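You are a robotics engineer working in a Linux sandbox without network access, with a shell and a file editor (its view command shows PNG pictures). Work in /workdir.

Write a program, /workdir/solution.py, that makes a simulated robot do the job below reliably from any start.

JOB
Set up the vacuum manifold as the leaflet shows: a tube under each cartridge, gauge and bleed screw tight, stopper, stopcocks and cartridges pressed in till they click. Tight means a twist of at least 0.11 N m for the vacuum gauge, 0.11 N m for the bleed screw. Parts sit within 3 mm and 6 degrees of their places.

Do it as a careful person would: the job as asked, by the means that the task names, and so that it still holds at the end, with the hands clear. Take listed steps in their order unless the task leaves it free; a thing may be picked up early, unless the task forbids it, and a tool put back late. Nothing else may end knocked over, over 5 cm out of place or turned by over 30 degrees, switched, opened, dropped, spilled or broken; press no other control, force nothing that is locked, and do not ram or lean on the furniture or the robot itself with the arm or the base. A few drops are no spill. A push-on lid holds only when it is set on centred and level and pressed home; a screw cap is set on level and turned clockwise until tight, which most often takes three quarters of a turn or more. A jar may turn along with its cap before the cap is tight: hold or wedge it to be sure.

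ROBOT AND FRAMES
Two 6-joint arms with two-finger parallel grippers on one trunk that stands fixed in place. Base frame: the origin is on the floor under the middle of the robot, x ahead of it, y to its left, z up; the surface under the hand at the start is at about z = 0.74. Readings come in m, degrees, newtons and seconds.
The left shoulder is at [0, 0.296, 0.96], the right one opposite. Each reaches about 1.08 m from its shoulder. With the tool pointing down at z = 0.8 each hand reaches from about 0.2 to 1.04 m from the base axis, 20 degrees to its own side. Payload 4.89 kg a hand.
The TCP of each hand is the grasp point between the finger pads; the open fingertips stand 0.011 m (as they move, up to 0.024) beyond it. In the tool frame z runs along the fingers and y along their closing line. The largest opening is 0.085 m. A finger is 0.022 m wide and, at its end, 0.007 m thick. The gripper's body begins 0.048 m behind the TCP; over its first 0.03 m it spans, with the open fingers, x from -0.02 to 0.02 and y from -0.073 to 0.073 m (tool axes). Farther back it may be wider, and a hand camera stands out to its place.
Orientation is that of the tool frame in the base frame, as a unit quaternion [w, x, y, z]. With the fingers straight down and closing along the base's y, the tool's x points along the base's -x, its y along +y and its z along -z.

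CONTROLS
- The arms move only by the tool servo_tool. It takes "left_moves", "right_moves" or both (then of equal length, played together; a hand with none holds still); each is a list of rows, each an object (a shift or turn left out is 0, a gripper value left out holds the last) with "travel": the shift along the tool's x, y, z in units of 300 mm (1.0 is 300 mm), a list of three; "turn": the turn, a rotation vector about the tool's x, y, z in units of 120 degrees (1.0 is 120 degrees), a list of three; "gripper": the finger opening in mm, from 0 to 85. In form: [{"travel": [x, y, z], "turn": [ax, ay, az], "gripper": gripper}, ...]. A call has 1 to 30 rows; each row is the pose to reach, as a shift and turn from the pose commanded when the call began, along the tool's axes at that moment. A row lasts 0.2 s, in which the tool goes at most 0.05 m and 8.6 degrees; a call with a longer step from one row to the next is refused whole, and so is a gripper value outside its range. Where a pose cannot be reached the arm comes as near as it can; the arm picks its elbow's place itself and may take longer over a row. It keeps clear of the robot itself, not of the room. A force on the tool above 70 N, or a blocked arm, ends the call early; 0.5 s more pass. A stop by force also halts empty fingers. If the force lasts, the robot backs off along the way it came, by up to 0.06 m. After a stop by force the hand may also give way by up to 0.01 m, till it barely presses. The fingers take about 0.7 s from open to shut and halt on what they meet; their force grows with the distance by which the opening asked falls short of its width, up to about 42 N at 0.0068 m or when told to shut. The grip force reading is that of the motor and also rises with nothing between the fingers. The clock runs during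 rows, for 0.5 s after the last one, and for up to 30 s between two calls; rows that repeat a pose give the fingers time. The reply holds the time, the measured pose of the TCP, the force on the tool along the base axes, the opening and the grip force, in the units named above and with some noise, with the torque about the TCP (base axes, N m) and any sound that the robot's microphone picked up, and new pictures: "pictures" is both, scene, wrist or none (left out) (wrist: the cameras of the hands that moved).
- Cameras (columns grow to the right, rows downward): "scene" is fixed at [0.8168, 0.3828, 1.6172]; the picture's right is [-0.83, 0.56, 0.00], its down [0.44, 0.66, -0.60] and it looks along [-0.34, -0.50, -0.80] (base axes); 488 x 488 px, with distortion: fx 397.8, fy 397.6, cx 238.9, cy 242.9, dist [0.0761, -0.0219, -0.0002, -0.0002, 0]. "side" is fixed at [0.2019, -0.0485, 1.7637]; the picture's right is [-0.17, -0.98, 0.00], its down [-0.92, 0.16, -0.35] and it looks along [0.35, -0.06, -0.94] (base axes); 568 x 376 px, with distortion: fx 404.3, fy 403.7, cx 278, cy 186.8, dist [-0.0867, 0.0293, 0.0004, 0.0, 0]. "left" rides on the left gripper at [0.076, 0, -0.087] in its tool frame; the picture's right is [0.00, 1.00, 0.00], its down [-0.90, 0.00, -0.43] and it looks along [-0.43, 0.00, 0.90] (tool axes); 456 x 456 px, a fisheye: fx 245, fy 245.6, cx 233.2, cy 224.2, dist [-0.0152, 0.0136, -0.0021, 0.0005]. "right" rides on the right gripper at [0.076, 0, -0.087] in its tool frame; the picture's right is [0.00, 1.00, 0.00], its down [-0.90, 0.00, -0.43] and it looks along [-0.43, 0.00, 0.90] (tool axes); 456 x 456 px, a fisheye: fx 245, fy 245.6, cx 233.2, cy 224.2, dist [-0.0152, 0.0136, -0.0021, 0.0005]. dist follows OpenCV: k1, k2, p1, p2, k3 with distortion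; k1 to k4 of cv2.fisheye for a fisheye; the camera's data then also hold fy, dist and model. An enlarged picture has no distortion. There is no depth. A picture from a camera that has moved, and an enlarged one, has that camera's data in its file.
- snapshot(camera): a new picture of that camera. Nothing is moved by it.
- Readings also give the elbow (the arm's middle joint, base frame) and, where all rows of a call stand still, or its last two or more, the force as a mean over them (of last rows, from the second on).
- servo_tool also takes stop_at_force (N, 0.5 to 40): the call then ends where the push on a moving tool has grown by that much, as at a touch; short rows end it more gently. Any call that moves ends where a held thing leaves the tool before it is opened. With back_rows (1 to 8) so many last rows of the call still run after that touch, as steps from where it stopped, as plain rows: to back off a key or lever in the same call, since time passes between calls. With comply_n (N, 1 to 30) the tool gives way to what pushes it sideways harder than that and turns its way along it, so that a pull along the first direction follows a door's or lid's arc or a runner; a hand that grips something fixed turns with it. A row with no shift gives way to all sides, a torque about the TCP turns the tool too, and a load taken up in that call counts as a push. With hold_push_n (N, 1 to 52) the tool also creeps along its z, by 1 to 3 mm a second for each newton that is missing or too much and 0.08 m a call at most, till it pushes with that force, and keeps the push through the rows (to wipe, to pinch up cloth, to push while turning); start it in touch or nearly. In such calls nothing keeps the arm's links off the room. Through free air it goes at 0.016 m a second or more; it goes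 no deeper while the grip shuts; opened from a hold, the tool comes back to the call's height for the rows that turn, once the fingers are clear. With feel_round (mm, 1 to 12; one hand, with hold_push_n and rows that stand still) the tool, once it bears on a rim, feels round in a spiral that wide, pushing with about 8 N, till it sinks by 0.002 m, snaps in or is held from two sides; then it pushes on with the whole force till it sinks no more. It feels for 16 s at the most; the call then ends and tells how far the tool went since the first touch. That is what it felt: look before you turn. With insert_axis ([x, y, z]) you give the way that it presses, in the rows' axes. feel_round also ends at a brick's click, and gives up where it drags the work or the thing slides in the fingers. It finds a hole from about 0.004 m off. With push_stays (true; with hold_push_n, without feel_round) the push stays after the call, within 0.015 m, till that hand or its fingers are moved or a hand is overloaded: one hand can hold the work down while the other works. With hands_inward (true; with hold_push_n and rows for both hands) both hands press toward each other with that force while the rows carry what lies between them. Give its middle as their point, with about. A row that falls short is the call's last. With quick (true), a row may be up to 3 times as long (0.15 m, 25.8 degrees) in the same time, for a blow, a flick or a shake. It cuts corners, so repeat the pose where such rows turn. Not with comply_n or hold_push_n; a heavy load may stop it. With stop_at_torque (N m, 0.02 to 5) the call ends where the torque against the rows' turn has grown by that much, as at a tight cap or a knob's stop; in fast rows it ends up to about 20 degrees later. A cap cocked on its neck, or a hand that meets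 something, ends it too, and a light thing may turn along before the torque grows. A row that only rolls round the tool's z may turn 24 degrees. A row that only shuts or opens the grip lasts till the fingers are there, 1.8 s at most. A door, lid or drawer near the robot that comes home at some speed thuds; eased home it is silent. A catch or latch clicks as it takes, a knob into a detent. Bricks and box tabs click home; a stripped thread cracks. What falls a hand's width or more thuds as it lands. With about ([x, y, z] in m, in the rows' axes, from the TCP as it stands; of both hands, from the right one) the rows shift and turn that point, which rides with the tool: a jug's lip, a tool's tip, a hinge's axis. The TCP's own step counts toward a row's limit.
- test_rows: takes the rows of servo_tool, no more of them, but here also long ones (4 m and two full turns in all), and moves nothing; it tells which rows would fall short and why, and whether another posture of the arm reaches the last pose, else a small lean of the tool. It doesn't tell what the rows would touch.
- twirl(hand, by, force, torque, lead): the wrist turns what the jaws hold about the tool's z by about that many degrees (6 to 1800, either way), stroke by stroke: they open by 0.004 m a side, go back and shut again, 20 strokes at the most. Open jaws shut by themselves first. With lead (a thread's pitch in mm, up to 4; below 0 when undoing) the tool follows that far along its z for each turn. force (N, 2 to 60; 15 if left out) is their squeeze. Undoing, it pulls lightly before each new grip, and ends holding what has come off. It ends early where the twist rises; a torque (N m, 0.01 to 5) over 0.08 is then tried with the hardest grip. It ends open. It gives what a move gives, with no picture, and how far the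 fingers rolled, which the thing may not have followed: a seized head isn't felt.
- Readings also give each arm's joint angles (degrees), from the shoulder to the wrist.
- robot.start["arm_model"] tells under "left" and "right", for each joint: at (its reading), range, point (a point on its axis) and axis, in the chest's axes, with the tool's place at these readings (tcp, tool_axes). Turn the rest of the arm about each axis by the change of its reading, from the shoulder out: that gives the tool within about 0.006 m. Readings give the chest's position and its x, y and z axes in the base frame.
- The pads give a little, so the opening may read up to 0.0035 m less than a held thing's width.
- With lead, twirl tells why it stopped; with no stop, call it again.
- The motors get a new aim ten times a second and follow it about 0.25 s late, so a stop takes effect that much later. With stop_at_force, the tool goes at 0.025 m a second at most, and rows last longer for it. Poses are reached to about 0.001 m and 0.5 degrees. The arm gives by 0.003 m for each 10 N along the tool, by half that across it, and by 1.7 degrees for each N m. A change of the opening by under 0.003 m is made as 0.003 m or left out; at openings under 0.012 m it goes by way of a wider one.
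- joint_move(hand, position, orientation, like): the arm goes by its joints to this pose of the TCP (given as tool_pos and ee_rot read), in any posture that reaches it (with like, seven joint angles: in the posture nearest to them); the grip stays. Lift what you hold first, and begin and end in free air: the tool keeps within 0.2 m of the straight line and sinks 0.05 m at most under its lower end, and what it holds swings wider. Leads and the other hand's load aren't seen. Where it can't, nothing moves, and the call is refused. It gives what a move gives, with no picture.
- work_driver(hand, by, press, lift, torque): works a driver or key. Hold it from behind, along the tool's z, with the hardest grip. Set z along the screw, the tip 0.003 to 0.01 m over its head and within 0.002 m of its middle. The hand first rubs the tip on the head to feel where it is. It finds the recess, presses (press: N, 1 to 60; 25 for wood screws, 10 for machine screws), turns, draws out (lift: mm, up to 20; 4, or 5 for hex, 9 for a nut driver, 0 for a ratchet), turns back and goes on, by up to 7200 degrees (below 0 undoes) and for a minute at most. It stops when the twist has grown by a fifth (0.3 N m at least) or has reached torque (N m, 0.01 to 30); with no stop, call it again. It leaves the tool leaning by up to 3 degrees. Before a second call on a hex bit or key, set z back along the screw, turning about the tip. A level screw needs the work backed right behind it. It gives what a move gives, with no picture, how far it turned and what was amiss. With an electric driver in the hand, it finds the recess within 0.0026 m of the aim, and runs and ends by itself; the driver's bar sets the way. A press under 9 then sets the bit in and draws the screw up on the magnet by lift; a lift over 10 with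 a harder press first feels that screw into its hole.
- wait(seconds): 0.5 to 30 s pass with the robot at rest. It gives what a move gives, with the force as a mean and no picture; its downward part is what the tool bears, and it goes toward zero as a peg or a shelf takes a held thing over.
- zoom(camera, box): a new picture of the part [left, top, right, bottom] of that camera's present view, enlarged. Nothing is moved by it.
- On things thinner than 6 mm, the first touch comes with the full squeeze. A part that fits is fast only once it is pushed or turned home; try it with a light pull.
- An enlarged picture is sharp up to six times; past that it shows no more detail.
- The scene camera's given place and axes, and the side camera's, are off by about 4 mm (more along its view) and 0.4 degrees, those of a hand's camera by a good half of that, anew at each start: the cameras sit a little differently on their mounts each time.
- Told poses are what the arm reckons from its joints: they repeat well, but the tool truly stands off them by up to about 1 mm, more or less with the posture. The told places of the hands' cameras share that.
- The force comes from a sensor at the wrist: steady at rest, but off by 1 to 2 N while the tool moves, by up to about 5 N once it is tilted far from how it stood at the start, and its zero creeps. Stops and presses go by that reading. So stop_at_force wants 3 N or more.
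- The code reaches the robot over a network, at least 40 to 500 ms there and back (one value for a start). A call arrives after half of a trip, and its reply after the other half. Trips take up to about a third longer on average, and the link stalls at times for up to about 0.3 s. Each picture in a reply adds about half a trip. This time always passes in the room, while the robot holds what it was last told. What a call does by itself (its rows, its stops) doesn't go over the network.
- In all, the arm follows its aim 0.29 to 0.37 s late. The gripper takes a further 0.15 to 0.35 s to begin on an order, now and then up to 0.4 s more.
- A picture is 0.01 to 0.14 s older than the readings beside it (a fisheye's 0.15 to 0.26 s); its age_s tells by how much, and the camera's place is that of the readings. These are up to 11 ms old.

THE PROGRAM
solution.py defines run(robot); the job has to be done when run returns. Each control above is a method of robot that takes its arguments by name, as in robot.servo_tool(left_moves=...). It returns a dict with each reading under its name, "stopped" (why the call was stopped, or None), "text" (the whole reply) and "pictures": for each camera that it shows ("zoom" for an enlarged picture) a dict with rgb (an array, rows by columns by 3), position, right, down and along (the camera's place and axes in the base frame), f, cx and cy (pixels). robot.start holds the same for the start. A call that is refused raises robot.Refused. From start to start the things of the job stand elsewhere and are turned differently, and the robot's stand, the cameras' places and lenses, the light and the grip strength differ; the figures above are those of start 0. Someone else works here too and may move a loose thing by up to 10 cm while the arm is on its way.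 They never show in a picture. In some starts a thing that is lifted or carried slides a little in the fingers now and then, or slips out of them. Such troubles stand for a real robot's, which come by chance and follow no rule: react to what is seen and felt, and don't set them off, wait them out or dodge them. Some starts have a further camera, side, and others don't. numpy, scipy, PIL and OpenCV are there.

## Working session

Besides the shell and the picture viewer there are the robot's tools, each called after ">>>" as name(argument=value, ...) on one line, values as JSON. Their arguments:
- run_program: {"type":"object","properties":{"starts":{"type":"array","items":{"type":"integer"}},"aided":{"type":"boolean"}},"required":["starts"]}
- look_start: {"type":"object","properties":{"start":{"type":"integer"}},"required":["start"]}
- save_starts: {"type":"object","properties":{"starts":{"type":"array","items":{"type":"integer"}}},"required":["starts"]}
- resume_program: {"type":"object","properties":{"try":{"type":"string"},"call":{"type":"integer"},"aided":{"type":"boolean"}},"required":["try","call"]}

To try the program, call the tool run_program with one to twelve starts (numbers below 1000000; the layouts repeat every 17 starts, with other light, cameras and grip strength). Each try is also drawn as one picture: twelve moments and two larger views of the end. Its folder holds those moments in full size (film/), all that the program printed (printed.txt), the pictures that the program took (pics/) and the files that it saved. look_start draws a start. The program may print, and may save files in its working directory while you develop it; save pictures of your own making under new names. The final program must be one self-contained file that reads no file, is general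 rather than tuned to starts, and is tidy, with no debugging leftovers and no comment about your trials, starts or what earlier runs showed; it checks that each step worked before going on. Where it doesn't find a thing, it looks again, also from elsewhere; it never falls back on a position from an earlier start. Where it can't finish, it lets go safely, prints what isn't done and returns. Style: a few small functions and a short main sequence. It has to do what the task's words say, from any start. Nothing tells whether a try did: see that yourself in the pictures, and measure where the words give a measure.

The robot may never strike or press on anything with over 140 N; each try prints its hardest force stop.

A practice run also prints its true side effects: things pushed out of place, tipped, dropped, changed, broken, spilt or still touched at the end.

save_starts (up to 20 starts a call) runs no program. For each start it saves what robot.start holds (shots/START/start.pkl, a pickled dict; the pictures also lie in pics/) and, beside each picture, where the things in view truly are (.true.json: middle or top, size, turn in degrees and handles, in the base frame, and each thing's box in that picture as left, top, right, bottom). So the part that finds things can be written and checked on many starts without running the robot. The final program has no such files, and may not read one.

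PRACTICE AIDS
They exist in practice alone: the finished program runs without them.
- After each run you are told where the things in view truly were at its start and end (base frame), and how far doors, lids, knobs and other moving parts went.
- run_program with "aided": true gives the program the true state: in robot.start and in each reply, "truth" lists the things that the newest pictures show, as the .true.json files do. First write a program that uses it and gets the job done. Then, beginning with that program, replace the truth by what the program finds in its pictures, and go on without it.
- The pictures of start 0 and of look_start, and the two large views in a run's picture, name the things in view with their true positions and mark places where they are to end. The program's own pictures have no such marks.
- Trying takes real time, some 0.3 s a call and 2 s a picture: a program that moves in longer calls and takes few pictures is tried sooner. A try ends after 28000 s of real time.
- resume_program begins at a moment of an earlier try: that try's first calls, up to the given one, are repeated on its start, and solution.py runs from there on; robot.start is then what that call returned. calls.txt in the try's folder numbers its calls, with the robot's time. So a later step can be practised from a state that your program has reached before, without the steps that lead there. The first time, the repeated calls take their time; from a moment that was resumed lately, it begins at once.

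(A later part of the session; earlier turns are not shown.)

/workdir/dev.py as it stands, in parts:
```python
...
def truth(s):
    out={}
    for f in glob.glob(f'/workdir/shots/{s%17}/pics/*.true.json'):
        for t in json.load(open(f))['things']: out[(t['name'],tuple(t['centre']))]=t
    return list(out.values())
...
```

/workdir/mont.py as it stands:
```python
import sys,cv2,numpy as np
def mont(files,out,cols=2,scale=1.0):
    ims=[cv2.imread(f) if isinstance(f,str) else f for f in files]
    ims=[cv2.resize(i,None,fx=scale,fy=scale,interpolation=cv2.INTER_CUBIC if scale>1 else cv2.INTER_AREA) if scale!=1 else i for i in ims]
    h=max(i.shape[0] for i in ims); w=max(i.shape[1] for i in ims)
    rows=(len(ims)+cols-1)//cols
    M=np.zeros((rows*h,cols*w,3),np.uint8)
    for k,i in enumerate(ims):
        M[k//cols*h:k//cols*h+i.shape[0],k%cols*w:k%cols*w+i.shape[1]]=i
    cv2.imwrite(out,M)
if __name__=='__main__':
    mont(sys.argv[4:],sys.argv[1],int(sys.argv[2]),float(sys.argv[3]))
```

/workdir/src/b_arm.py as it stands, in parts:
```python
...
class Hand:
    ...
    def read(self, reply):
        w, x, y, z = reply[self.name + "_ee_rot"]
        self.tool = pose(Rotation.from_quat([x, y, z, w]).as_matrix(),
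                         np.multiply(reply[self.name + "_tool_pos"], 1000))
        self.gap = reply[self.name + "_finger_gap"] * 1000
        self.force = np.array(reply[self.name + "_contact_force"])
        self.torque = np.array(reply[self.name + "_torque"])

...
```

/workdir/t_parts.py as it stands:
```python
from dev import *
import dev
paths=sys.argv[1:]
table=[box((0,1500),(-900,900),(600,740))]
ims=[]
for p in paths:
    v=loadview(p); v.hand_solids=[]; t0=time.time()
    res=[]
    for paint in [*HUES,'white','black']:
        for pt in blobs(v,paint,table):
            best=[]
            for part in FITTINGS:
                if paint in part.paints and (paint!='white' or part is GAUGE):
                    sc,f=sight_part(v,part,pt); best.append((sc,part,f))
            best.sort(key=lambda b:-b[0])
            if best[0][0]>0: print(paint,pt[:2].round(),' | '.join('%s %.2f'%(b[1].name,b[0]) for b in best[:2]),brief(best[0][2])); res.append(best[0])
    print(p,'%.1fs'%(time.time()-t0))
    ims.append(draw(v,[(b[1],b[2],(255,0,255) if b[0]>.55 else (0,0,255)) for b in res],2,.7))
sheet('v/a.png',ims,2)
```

```bash
cd /workdir && ls runs runs/009_start0/pics | tail -50; time python3 t_parts.py runs/009_start0/pics/{129,132,136,139}_zoom.png
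```

```text
008_zoom.json
008_zoom.png
013_zoom.json
013_zoom.png
016_zoom.json
016_zoom.png
020_zoom.json
020_zoom.png
023_zoom.json
023_zoom.png
027_zoom.json
027_zoom.png
030_zoom.json
030_zoom.png
034_zoom.json
034_zoom.png
037_zoom.json
037_zoom.png
046_zoom.json
046_zoom.png
050_zoom.json
050_zoom.png
063_zoom.json
063_zoom.png
064_zoom.json
064_zoom.png
068_zoom.json
068_zoom.png
075_zoom.json
075_zoom.png
084_zoom.json
084_zoom.png
090_zoom.json
090_zoom.png
094_zoom.json
094_zoom.png
102_zoom.json
102_zoom.png
108_zoom.json
108_zoom.png
124_zoom.json
124_zoom.png
129_zoom.json
129_zoom.png
132_zoom.json
132_zoom.png
136_zoom.json
136_zoom.png
139_zoom.json
139_zoom.png
red [ 453. -375.] red cartridge 0.79 | red stopcock 0.57 (441.1 -419.0 744.1 yaw 79.5 tilt 77.6)
yellow [ 410. -163.] yellow stopcock 0.75 | bleed screw 0.66 (400.8 -144.6 746.7 yaw 19.4 tilt 91.1)
yellow [ 691. -433.] bleed screw 0.62 | yellow stopcock 0.60 (693.1 -447.8 754.1 yaw 118.5 tilt 88.8)
green [ 550. -225.] green cartridge 0.71 | green stopcock 0.57 (497.0 -236.7 750.6 yaw -170.7 tilt 91.9)
blue [ 585. -456.] blue stopcock 0.75 | blue cartridge 0.45 (559.7 -453.9 746.1 yaw 83.3 tilt 88.7)
purple [ 581. -412.] purple cartridge 0.67 | purple stopcock 0.63 (534.8 -382.9 749.2 yaw 145.4 tilt 91.3)Traceback (most recent call last):
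  File "/workdir/t_parts.py", line 14, in <module>
    sc,f=sight_part(v,part,pt); best.append((sc,part,f))
         ~~~~~~~~~~^^^^^^^^^^^
  File "/workdir/src/e_find.py", line 82, in sight_part
    _, match, _, place = cv2.minMaxLoc(cv2.matchTemplate(maps, template, cv2.TM_CCORR))
                                       ~~~~~~~~~~~~~~~~~^^^^^^^^^^^^^^^^^^^^^^^^^^^^^^
cv2.error: OpenCV(4.12.0) /io/opencv/modules/imgproc/src/templmatch.cpp:1179: error: (-215:Assertion failed) _img.size().height <= _templ.size().height && _img.size().width <= _templ.size().width in function 'matchTemplate'


real	0m5.331s
user	0m5.472s
sys	0m0.020s
```

```bash
cd /workdir && python3 - <<'E'
import re
p='src/e_find.py'; s=open(p).read()
s=s.replace("""        _, match, _, place = cv2""","""        if max(template.shape) > 2 * half:
            continue
        _, match, _, place = cv2""")
open(p,'w').write(s)
E
time python3 t_parts.py runs/009_start0/pics/{129,132,136,139}_zoom.png
```

```text
red [ 453. -375.] red cartridge 0.79 | red stopcock 0.57 (441.1 -419.0 744.1 yaw 79.5 tilt 77.6)
yellow [ 410. -163.] yellow stopcock 0.75 | bleed screw 0.66 (400.8 -144.6 746.7 yaw 19.4 tilt 91.1)
yellow [ 691. -433.] bleed screw 0.62 | yellow stopcock 0.60 (693.1 -447.8 754.1 yaw 118.5 tilt 88.8)
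green [ 550. -225.] green cartridge 0.71 | green stopcock 0.57 (497.0 -236.7 750.6 yaw -170.7 tilt 91.9)
blue [ 585. -456.] blue stopcock 0.75 | blue cartridge 0.45 (559.7 -453.9 746.1 yaw 83.3 tilt 88.7)
purple [ 581. -412.] purple cartridge 0.67 | purple stopcock 0.63 (534.8 -382.9 749.2 yaw 145.4 tilt 91.3)
white [ 440. -276.] gauge 0.74 (436.0 -281.5 739.8 yaw 0.2 tilt 2.1)
white [ 633. -622.] gauge 0.38 (609.0 -575.0 739.1 yaw -157.3 tilt 19.6)
white [ 609. -196.] gauge 0.38 (578.5 -188.1 741.7 yaw -60.0 tilt 27.2)
white [ 624. -143.] gauge 0.38 (598.2 -160.5 739.1 yaw 0.1 tilt 5.0)
white [ 651. -192.] gauge 0.38 (637.6 -171.2 745.8 yaw -99.1 tilt 55.1)
black [ 406. -172.] stopper 0.36 (390.9 -156.0 745.5 yaw -89.8 tilt 84.9)
black [ 434. -296.] stopper 0.37 (431.4 -304.8 739.8 yaw -0.1 tilt 2.2)
black [ 497. -323.] stopper 0.73 (498.7 -337.1 745.5 yaw 99.8 tilt 89.3)
black [ 576. -465.] stopper 0.41 (587.6 -466.3 742.2 yaw 170.9 tilt 74.8)
black [ 574. -445.] stopper 0.44 (547.4 -401.4 743.6 yaw -45.0 tilt 77.8)
black [ 646. -356.] stopper 0.41 (689.0 -387.5 745.5 yaw -177.2 tilt 87.2)
black [ 669. -192.] stopper 0.56 (627.7 -185.7 746.5 yaw 37.7 tilt 87.3)
runs/009_start0/pics/129_zoom.png 6.1s
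red [ 751. -329.] red stopcock 0.75 | red cartridge 0.44 (770.5 -333.3 745.9 yaw -108.0 tilt 89.4)
red [ 821. -439.] red cartridge 0.41 | red stopcock 0.00 (858.2 -497.3 742.7 yaw 140.0 tilt 29.3)
red [ 856. -232.] red cartridge 0.41 | red stopcock 0.00 (797.2 -244.2 741.1 yaw -160.7 tilt 23.8)
red [ 920. -447.] red cartridge 0.35 | red stopcock 0.00 (851.2 -480.6 739.5 yaw 161.0 tilt 23.4)
red [ 922. -436.] red cartridge 0.35 | red stopcock 0.00 (851.1 -481.7 739.7 yaw 160.9 tilt 23.5)
yellow [ 677. -434.] bleed screw 0.88 | yellow stopcock 0.56 (676.2 -430.3 745.9 yaw 0.1 tilt 8.6)
yellow [ 822. -563.] yellow stopcock 0.62 | gauge 0.52 (818.8 -558.3 739.9 yaw -70.0 tilt 23.5)
yellow [ 821. -457.] gauge 0.48 | yellow cartridge 0.44 (821.1 -452.0 760.3 yaw -7.3 tilt 90.5)
yellow [ 828. -297.] yellow cartridge 0.45 | gauge 0.41 (793.5 -316.3 740.1 yaw -160.1 tilt 21.6)
yellow [ 839. -245.] yellow cartridge 0.51 | gauge 0.42 (796.9 -242.8 740.1 yaw -160.5 tilt 22.1)
yellow [ 854. -242.] yellow cartridge 0.45 | gauge 0.42 (796.9 -242.5 740.9 yaw -160.2 tilt 23.3)
yellow [ 909. -342.] yellow stopcock 0.45 | yellow cartridge 0.36 (901.8 -343.4 739.6 yaw 91.5 tilt 20.1)
green [ 538. -228.] green cartridge 0.70 | green stopcock 0.60 (497.4 -236.8 749.2 yaw 9.5 tilt 88.0)
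green [ 536. -220.] green cartridge 0.75 | green stopcock 0.60 (497.9 -235.3 745.5 yaw 8.2 tilt 80.5)
green [ 747. -445.] green stopcock 0.69 | green cartridge 0.39 (728.4 -429.4 746.3 yaw 43.8 tilt 88.6)
blue [ 578. -455.] blue stopcock 0.81 | blue cartridge 0.43 (557.8 -453.8 745.6 yaw 83.5 tilt 90.4)
blue [ 737. -225.] blue cartridge 0.74 | blue stopcock 0.61 (700.7 -194.1 740.2 yaw 140.3 tilt 91.0)
purple [ 569. -409.] purple cartridge 0.77 | purple stopcock 0.62 (532.1 -383.0 743.6 yaw -33.8 tilt 87.7)
purple [ 683. -209.] purple stopcock 0.64 | purple cartridge 0.44 (681.2 -234.3 746.9 yaw 0.3 tilt 90.7)
white [ 544. -393.] gauge 0.36 (570.4 -364.0 744.0 yaw -119.8 tilt 51.3)
white [ 714. -204.] gauge 0.35 (734.3 -180.7 758.1 yaw -120.8 tilt 86.4)
white [ 864. -244.] gauge 0.44 (847.5 -242.7 750.8 yaw -99.5 tilt 71.5)
white [ 962. -579.] gauge 0.31 (946.3 -543.4 739.4 yaw -157.3 tilt 24.0)
white [ 974. -662.] gauge 0.42 (958.1 -678.5 752.2 yaw 98.1 tilt 70.1)
white [ 941. -273.] gauge 0.44 (903.1 -273.7 739.3 yaw -0.0 tilt 10.6)
black [ 551. -256.] stopper 0.51 (550.7 -237.8 746.9 yaw -165.7 tilt 92.3)
black [ 634. -356.] stopper 0.67 (635.4 -355.9 765.8 yaw 180.0 tilt 176.5)
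black [ 717. -356.] stopper 0.59 (718.5 -356.5 739.6 yaw 0.4 tilt 8.2)
black [ 747. -450.] stopper 0.31 (744.2 -457.9 745.7 yaw 137.1 tilt 87.9)
black [ 836. -260.] stopper 0.50 (851.8 -270.0 747.6 yaw -2.5 tilt 94.0)
black [ 844. -219.] stopper 0.70 (844.0 -220.5 740.7 yaw -158.5 tilt 25.1)
black [ 851. -260.] stopper 0.56 (877.6 -237.2 740.3 yaw -100.9 tilt 19.5)
black [ 853. -251.] stopper 0.57 (877.9 -237.3 740.1 yaw -100.6 tilt 18.9)
black [ 906. -481.] stopper 0.61 (925.0 -481.6 746.5 yaw -109.9 tilt 94.8)
black [ 903. -341.] stopper 0.55 (933.4 -313.9 741.4 yaw 179.8 tilt 30.1)
black [ 898. -154.] stopper 0.66 (934.4 -159.3 746.8 yaw 39.1 tilt 90.9)
black [ 929. -482.] stopper 0.61 (925.2 -481.6 746.5 yaw -109.8 tilt 94.8)
black [ 924. -417.] stopper 0.51 (932.3 -413.8 744.0 yaw -179.4 tilt 59.7)
black [ 932. -472.] stopper 0.61 (924.9 -481.5 746.5 yaw -109.9 tilt 94.4)
black [ 915. -298.] stopper 0.59 (935.4 -313.3 742.3 yaw -160.6 tilt 35.1)
black [ 936. -462.] stopper 0.61 (925.3 -481.6 746.4 yaw -110.2 tilt 94.6)
black [ 920. -282.] stopper 0.64 (935.5 -312.8 742.2 yaw -161.8 tilt 35.5)
black [ 937. -312.] stopper 0.62 (935.5 -313.3 742.3 yaw -160.9 tilt 35.0)
runs/009_start0/pics/132_zoom.png 18.5s
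red [603. 100.] red stopcock 0.61 | red cartridge 0.37 (609.2 105.2 742.4 yaw -166.3 tilt 29.5)
red [ 752. -335.] red stopcock 0.77 | red cartridge 0.48 (770.6 -335.6 746.9 yaw -108.0 tilt 90.7)
red [ 822. -478.] red cartridge 0.37 | red stopcock 0.00 (797.9 -456.9 741.6 yaw 120.1 tilt 50.8)
yellow [599.  70.] bleed screw 0.77 | yellow stopcock 0.56 (601.9 70.2 742.1 yaw -97.7 tilt 21.7)
yellow [ 678. -435.] yellow stopcock 0.57 | gauge 0.39 (680.3 -439.4 741.7 yaw -79.3 tilt 50.0)
yellow [823. -98.] yellow cartridge 0.76 | yellow stopcock 0.61 (805.8 -143.3 746.0 yaw 71.3 tilt 88.1)
yellow [ 829. -340.] gauge 0.44 | yellow cartridge 0.43 (814.8 -329.3 742.9 yaw 179.1 tilt 46.5)
yellow [ 854. -305.] yellow cartridge 0.45 | gauge 0.42 (853.9 -300.5 739.6 yaw 120.0 tilt 23.2)
yellow [ 910. -450.] yellow stopcock 0.52 | yellow cartridge 0.48 (910.1 -450.1 743.3 yaw -144.4 tilt 53.2)
green [ 537. -234.] green cartridge 0.77 | green stopcock 0.59 (496.5 -237.9 744.4 yaw 10.0 tilt 83.0)
green [598.  30.] green stopcock 0.55 | green cartridge 0.43 (593.2 19.7 739.7 yaw 96.2 tilt 2.8)
green [ 746. -450.] green stopcock 0.67 | green cartridge 0.43 (734.5 -453.7 745.1 yaw -6.9 tilt 59.9)
blue [596. -11.] blue stopcock 0.55 | blue cartridge 0.44 (595.0 -21.6 739.7 yaw 124.7 tilt 1.1)
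blue [ 739. -235.] blue cartridge 0.74 | blue stopcock 0.56 (700.6 -198.8 746.7 yaw -40.6 tilt 84.8)
purple [595. -52.] purple stopcock 0.49 | purple cartridge 0.39 (603.1 -45.0 739.9 yaw -175.7 tilt 3.8)
purple [ 684. -216.] purple stopcock 0.73 | purple cartridge 0.51 (681.2 -234.6 747.0 yaw -0.0 tilt 90.0)
white [ 507. -238.] gauge 0.30 (496.2 -263.9 761.0 yaw -118.9 tilt 93.0)
white [592. -92.] gauge 0.32 (576.3 -123.5 742.3 yaw 41.3 tilt 46.1)
white [ 715. -213.] gauge 0.36 (711.7 -179.1 742.1 yaw -119.3 tilt 32.1)
white [ 865. -312.] gauge 0.41 (837.6 -292.5 744.3 yaw 59.0 tilt 48.3)
white [ 889. -315.] gauge 0.42 (852.5 -299.4 740.1 yaw 0.0 tilt 1.1)
white [ 944. -409.] gauge 0.43 (912.2 -419.9 745.8 yaw 78.2 tilt 60.9)
white [ 962. -298.] gauge 0.52 (950.0 -277.1 740.7 yaw 178.8 tilt 21.5)
white [918.  78.] gauge 0.36 (916.4 101.9 746.5 yaw -103.0 tilt 55.6)
black [ 446. -284.] stopper 0.38 (449.3 -296.6 745.7 yaw 89.9 tilt 84.0)
black [ 463. -365.] stopper 0.52 (465.5 -365.2 739.2 yaw 58.9 tilt 42.2)
black [ 537. -223.] stopper 0.51 (557.3 -244.9 741.0 yaw 59.7 tilt 26.2)
black [568.  63.] stopper 0.45 (573.9 61.2 740.1 yaw -60.1 tilt 23.4)
black [565. -14.] stopper 0.43 (556.6 -18.8 747.8 yaw -161.7 tilt 99.0)
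black [563. -90.] stopper 0.50 (566.6 -89.5 765.9 yaw 179.7 tilt 168.8)
black [ 551. -367.] stopper 0.58 (561.6 -398.8 742.5 yaw 42.5 tilt 46.7)
black [574. -67.] stopper 0.48 (551.4 -92.0 748.7 yaw 179.7 tilt 102.1)
black [ 597. -122.] stopper 0.40 (586.4 -124.7 741.2 yaw 0.1 tilt 47.6)
black [599.  29.] stopper 0.62 (597.4 29.9 739.2 yaw -59.6 tilt 17.9)
black [ 634. -368.] stopper 0.56 (636.0 -347.0 762.9 yaw 81.0 tilt 140.5)
black [ 680. -429.] stopper 0.40 (663.0 -421.1 745.9 yaw -4.2 tilt 81.8)
black [ 718. -368.] stopper 0.52 (714.2 -348.6 762.0 yaw 100.4 tilt 141.3)
black [ 741. -222.] stopper 0.52 (718.2 -241.1 740.6 yaw 79.0 tilt 24.2)
black [ 751. -444.] stopper 0.40 (749.5 -428.8 748.2 yaw 120.9 tilt 95.1)
black [ 799. -455.] stopper 0.47 (797.0 -434.5 743.8 yaw -94.5 tilt 82.9)
black [ 809. -106.] stopper 0.40 (815.4 -74.8 740.7 yaw -180.0 tilt 22.6)
black [ 844. -274.] stopper 0.58 (843.4 -273.5 741.4 yaw 138.7 tilt 29.0)
black [ 870. -479.] stopper 0.47 (842.2 -484.0 745.3 yaw 136.7 tilt 88.3)
black [ 884. -401.] stopper 0.50 (914.4 -413.4 741.9 yaw 98.6 tilt 65.3)
black [ 903. -444.] stopper 0.52 (938.9 -440.0 741.5 yaw 121.1 tilt 53.4)
black [ 897. -261.] stopper 0.46 (892.9 -251.8 746.4 yaw 147.4 tilt 90.0)
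black [ 916. -411.] stopper 0.55 (938.3 -439.0 741.0 yaw 121.4 tilt 51.2)
black [ 920. -397.] stopper 0.50 (947.4 -384.9 740.5 yaw 122.3 tilt 21.5)
black [ 938. -442.] stopper 0.55 (938.3 -439.0 741.1 yaw 121.4 tilt 50.9)
black [ 966. -266.] stopper 0.75 (967.3 -269.3 742.4 yaw 140.1 tilt 51.9)
black [ 994. -529.] stopper 0.54 (1001.3 -532.6 745.5 yaw 138.6 tilt 69.2)
runs/009_start0/pics/136_zoom.png 18.6s
red [ 451. -388.] red cartridge 0.76 | red stopcock 0.58 (440.5 -421.7 745.9 yaw 78.7 tilt 85.1)
yellow [ 409. -167.] yellow stopcock 0.79 | bleed screw 0.64 (399.9 -145.0 744.9 yaw 18.2 tilt 86.0)
yellow [ 697. -453.] bleed screw 0.84 | yellow stopcock 0.60 (679.4 -431.8 741.4 yaw 0.1 tilt 5.4)
green [ 550. -234.] green cartridge 0.70 | green stopcock 0.66 (498.2 -237.5 746.4 yaw 178.4 tilt 90.7)
blue [ 585. -462.] blue stopcock 0.76 | blue cartridge 0.61 (560.4 -456.6 746.3 yaw 83.3 tilt 91.5)
purple [ 583. -423.] purple cartridge 0.67 | purple stopcock 0.66 (612.8 -438.2 749.4 yaw 144.6 tilt 89.6)
purple [ 690. -216.] purple stopcock 0.57 | purple cartridge 0.43 (688.7 -221.9 740.5 yaw -128.3 tilt 47.9)
white [ 440. -304.] gauge 0.71 (442.3 -311.0 740.7 yaw 99.5 tilt 42.7)
white [ 517. -238.] gauge 0.39 (522.3 -267.7 760.8 yaw -71.3 tilt 91.7)
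white [ 557. -406.] gauge 0.32 (521.4 -396.2 744.6 yaw 59.4 tilt 55.5)
white [ 646. -380.] gauge 0.34 (628.2 -396.4 753.3 yaw 97.3 tilt 72.3)
white [628.  66.] gauge 0.40 (628.5 36.5 743.0 yaw 156.8 tilt 51.9)
white [ 702. -391.] gauge 0.47 (689.1 -407.9 753.0 yaw 98.6 tilt 71.1)
black [ 436. -275.] stopper 0.33 (451.3 -270.0 745.5 yaw -178.7 tilt 83.8)
black [ 441. -381.] stopper 0.47 (446.4 -369.0 741.7 yaw 101.6 tilt 50.1)
black [ 497. -327.] stopper 0.76 (498.6 -338.6 744.5 yaw 101.1 tilt 81.3)
black [ 541. -223.] stopper 0.50 (536.8 -245.7 740.5 yaw -142.3 tilt 22.4)
black [ 581. -404.] stopper 0.56 (565.9 -398.5 743.2 yaw 80.9 tilt 40.0)
black [ 578. -450.] stopper 0.42 (560.1 -444.1 754.8 yaw -138.8 tilt 109.6)
black [ 646. -368.] stopper 0.57 (670.2 -384.4 739.8 yaw 0.0 tilt 1.1)
black [ 680. -432.] stopper 0.56 (695.9 -414.6 746.9 yaw 129.4 tilt 88.6)
black [ 691. -161.] stopper 0.48 (689.1 -158.3 741.8 yaw -179.5 tilt 32.8)
runs/009_start0/pics/139_zoom.png 8.2s
real	0m52.324s
user	0m52.435s
sys	0m0.056s
```

View /workdir/v/a.png

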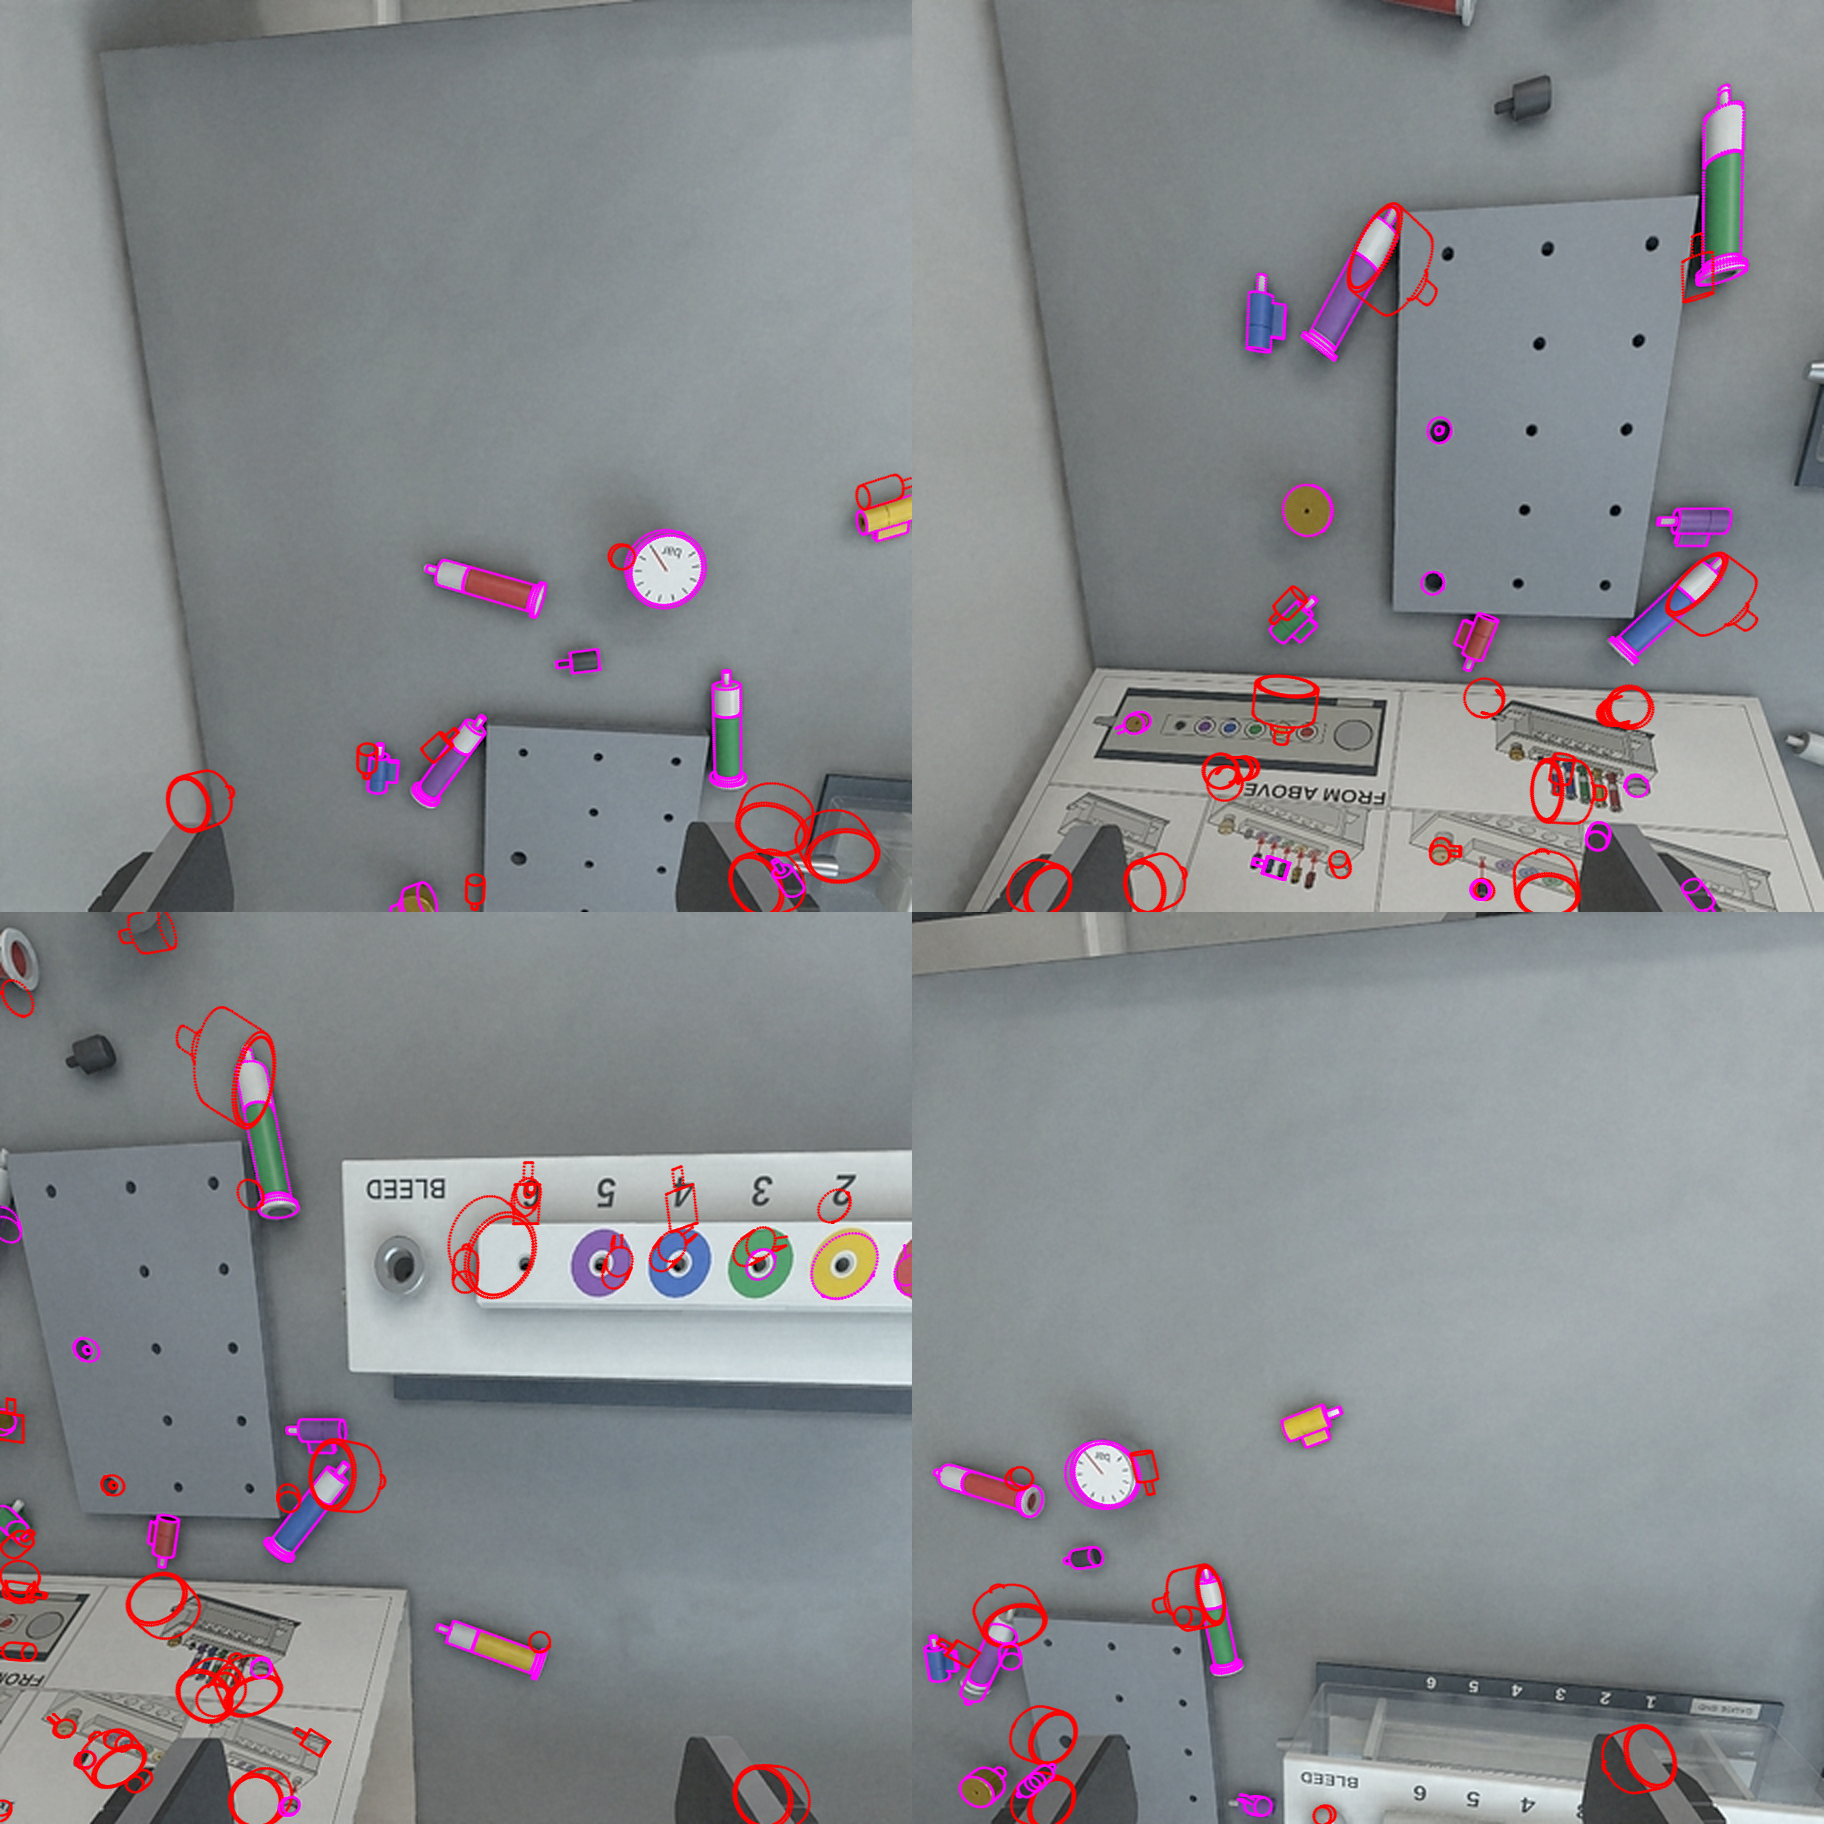

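```bash
cd /workdir && python3 - <<'E'
from dev import *
for s in range(17):
    T=truth(s); d={}
    for t in T: d.setdefault(t['name'],[]).append(t)
    if s==0: print({k:(v[0]['size'],len(v)) for k,v in d.items()})
    p=[k for k in d if 'plate' in k or 'tray' in k]
    P=np.array(d[p[0]][0]['centre'])*1000 if p else np.array([636,-307,746.])
    out='L%d %s'%(s,P.round() if p else '?')
    for k in d:
        if any(w in k for w in('tank','rack','lid','stand')):
            for t in d[k]:
                c=np.array(t['centre'])*1000
                if c[1]<300: out+=' | %s %d %d z%d y%d'%(k.split()[-1],c[0]-P[0],c[1]-P[1],c[2],t['yaw'])
    print(out)
E
```

```text
{'manifold tank': ([0.318, 0.1, 0.097], 1), 'collection rack': ([0.276, 0.062, 0.076], 1), 'manifold lid': ([0.29, 0.076, 0.03], 1), 'collection tube': ([0.016, 0.016, 0.075], 5), 'red stopcock': ([0.013, 0.02, 0.035], 1), 'red cartridge': ([0.021, 0.021, 0.073], 1), 'yellow stopcock': ([0.013, 0.02, 0.035], 1), 'yellow cartridge': ([0.021, 0.021, 0.073], 1), 'green stopcock': ([0.013, 0.02, 0.035], 1), 'green cartridge': ([0.021, 0.021, 0.073], 1), 'blue stopcock': ([0.013, 0.02, 0.035], 1), 'blue cartridge': ([0.021, 0.021, 0.073], 1)}
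L0 ? | tank -20 282 z788 y-92 | rack 87 283 z778 y-91 | lid -138 283 z755 y-87
L1 ? | tank -4 276 z788 y-90 | rack 94 277 z778 y-90 | lid -236 464 z755 y88
L2 ? | tank 29 207 z788 y-90 | rack 133 251 z778 y-93 | lid -173 359 z755 y-73
L3 ? | tank 73 265 z788 y-88 | rack 180 287 z778 y-88 | lid -43 267 z755 y-90
L4 ? | tank -42 285 z788 y-93 | rack 99 347 z778 y-86 | lid -164 286 z755 y-89
L5 ? | tank -25 267 z788 y-91 | rack 183 301 z778 y42 | lid -213 389 z755 y-82
L6 ? | tank 29 257 z788 y-90 | rack 144 277 z778 y-90 | lid -173 315 z755 y96
L7 ? | tank 77 276 z788 y-88 | rack 194 277 z778 y-90 | lid -78 273 z755 y-82
L8 ? | tank 79 257 z788 y-90 | rack 186 294 z778 y-90 | lid -146 333 z755 y-16
L9 ? | tank -27 260 z788 y-91 | rack 85 333 z778 y-88 | lid -230 281 z755 y-61
L10 ? | tank 79 257 z788 y-90 | rack 194 277 z778 y-90 | lid -150 187 z755 y3
L11 ? | tank 35 214 z788 y-91 | rack 177 254 z778 y-89 | lid -92 237 z755 y-90
L12 ? | tank 69 253 z788 y-88 | rack 194 277 z778 y-90 | lid -41 282 z755 y-89
L13 ? | tank 79 257 z788 y-90 | rack 216 313 z778 y-92 | lid -150 405 z755 y70
L14 ? | tank 90 277 z788 y-89 | rack 191 311 z778 y-89 | lid -115 344 z755 y-66
L15 ? | tank 182 285 z788 y-88 | rack 290 270 z778 y-89 | lid 11 451 z755 y104
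L16 ? | tank -21 257 z788 y-90 | rack 90 289 z778 y-87 | lid -225 246 z755 y74
```

```bash
cd /workdir && python3 - <<'E'
import cv2,numpy as np,glob
fs=['runs/009_start0/pics/%s_zoom.png'%n for n in ('046','050','068','075','094','102')]
ims=[cv2.imread(f) for f in fs]
out=np.vstack([np.hstack(ims[:3]),np.hstack(ims[3:])]); cv2.imwrite('v/a.png',out)
E
```

```text
(no output)
```

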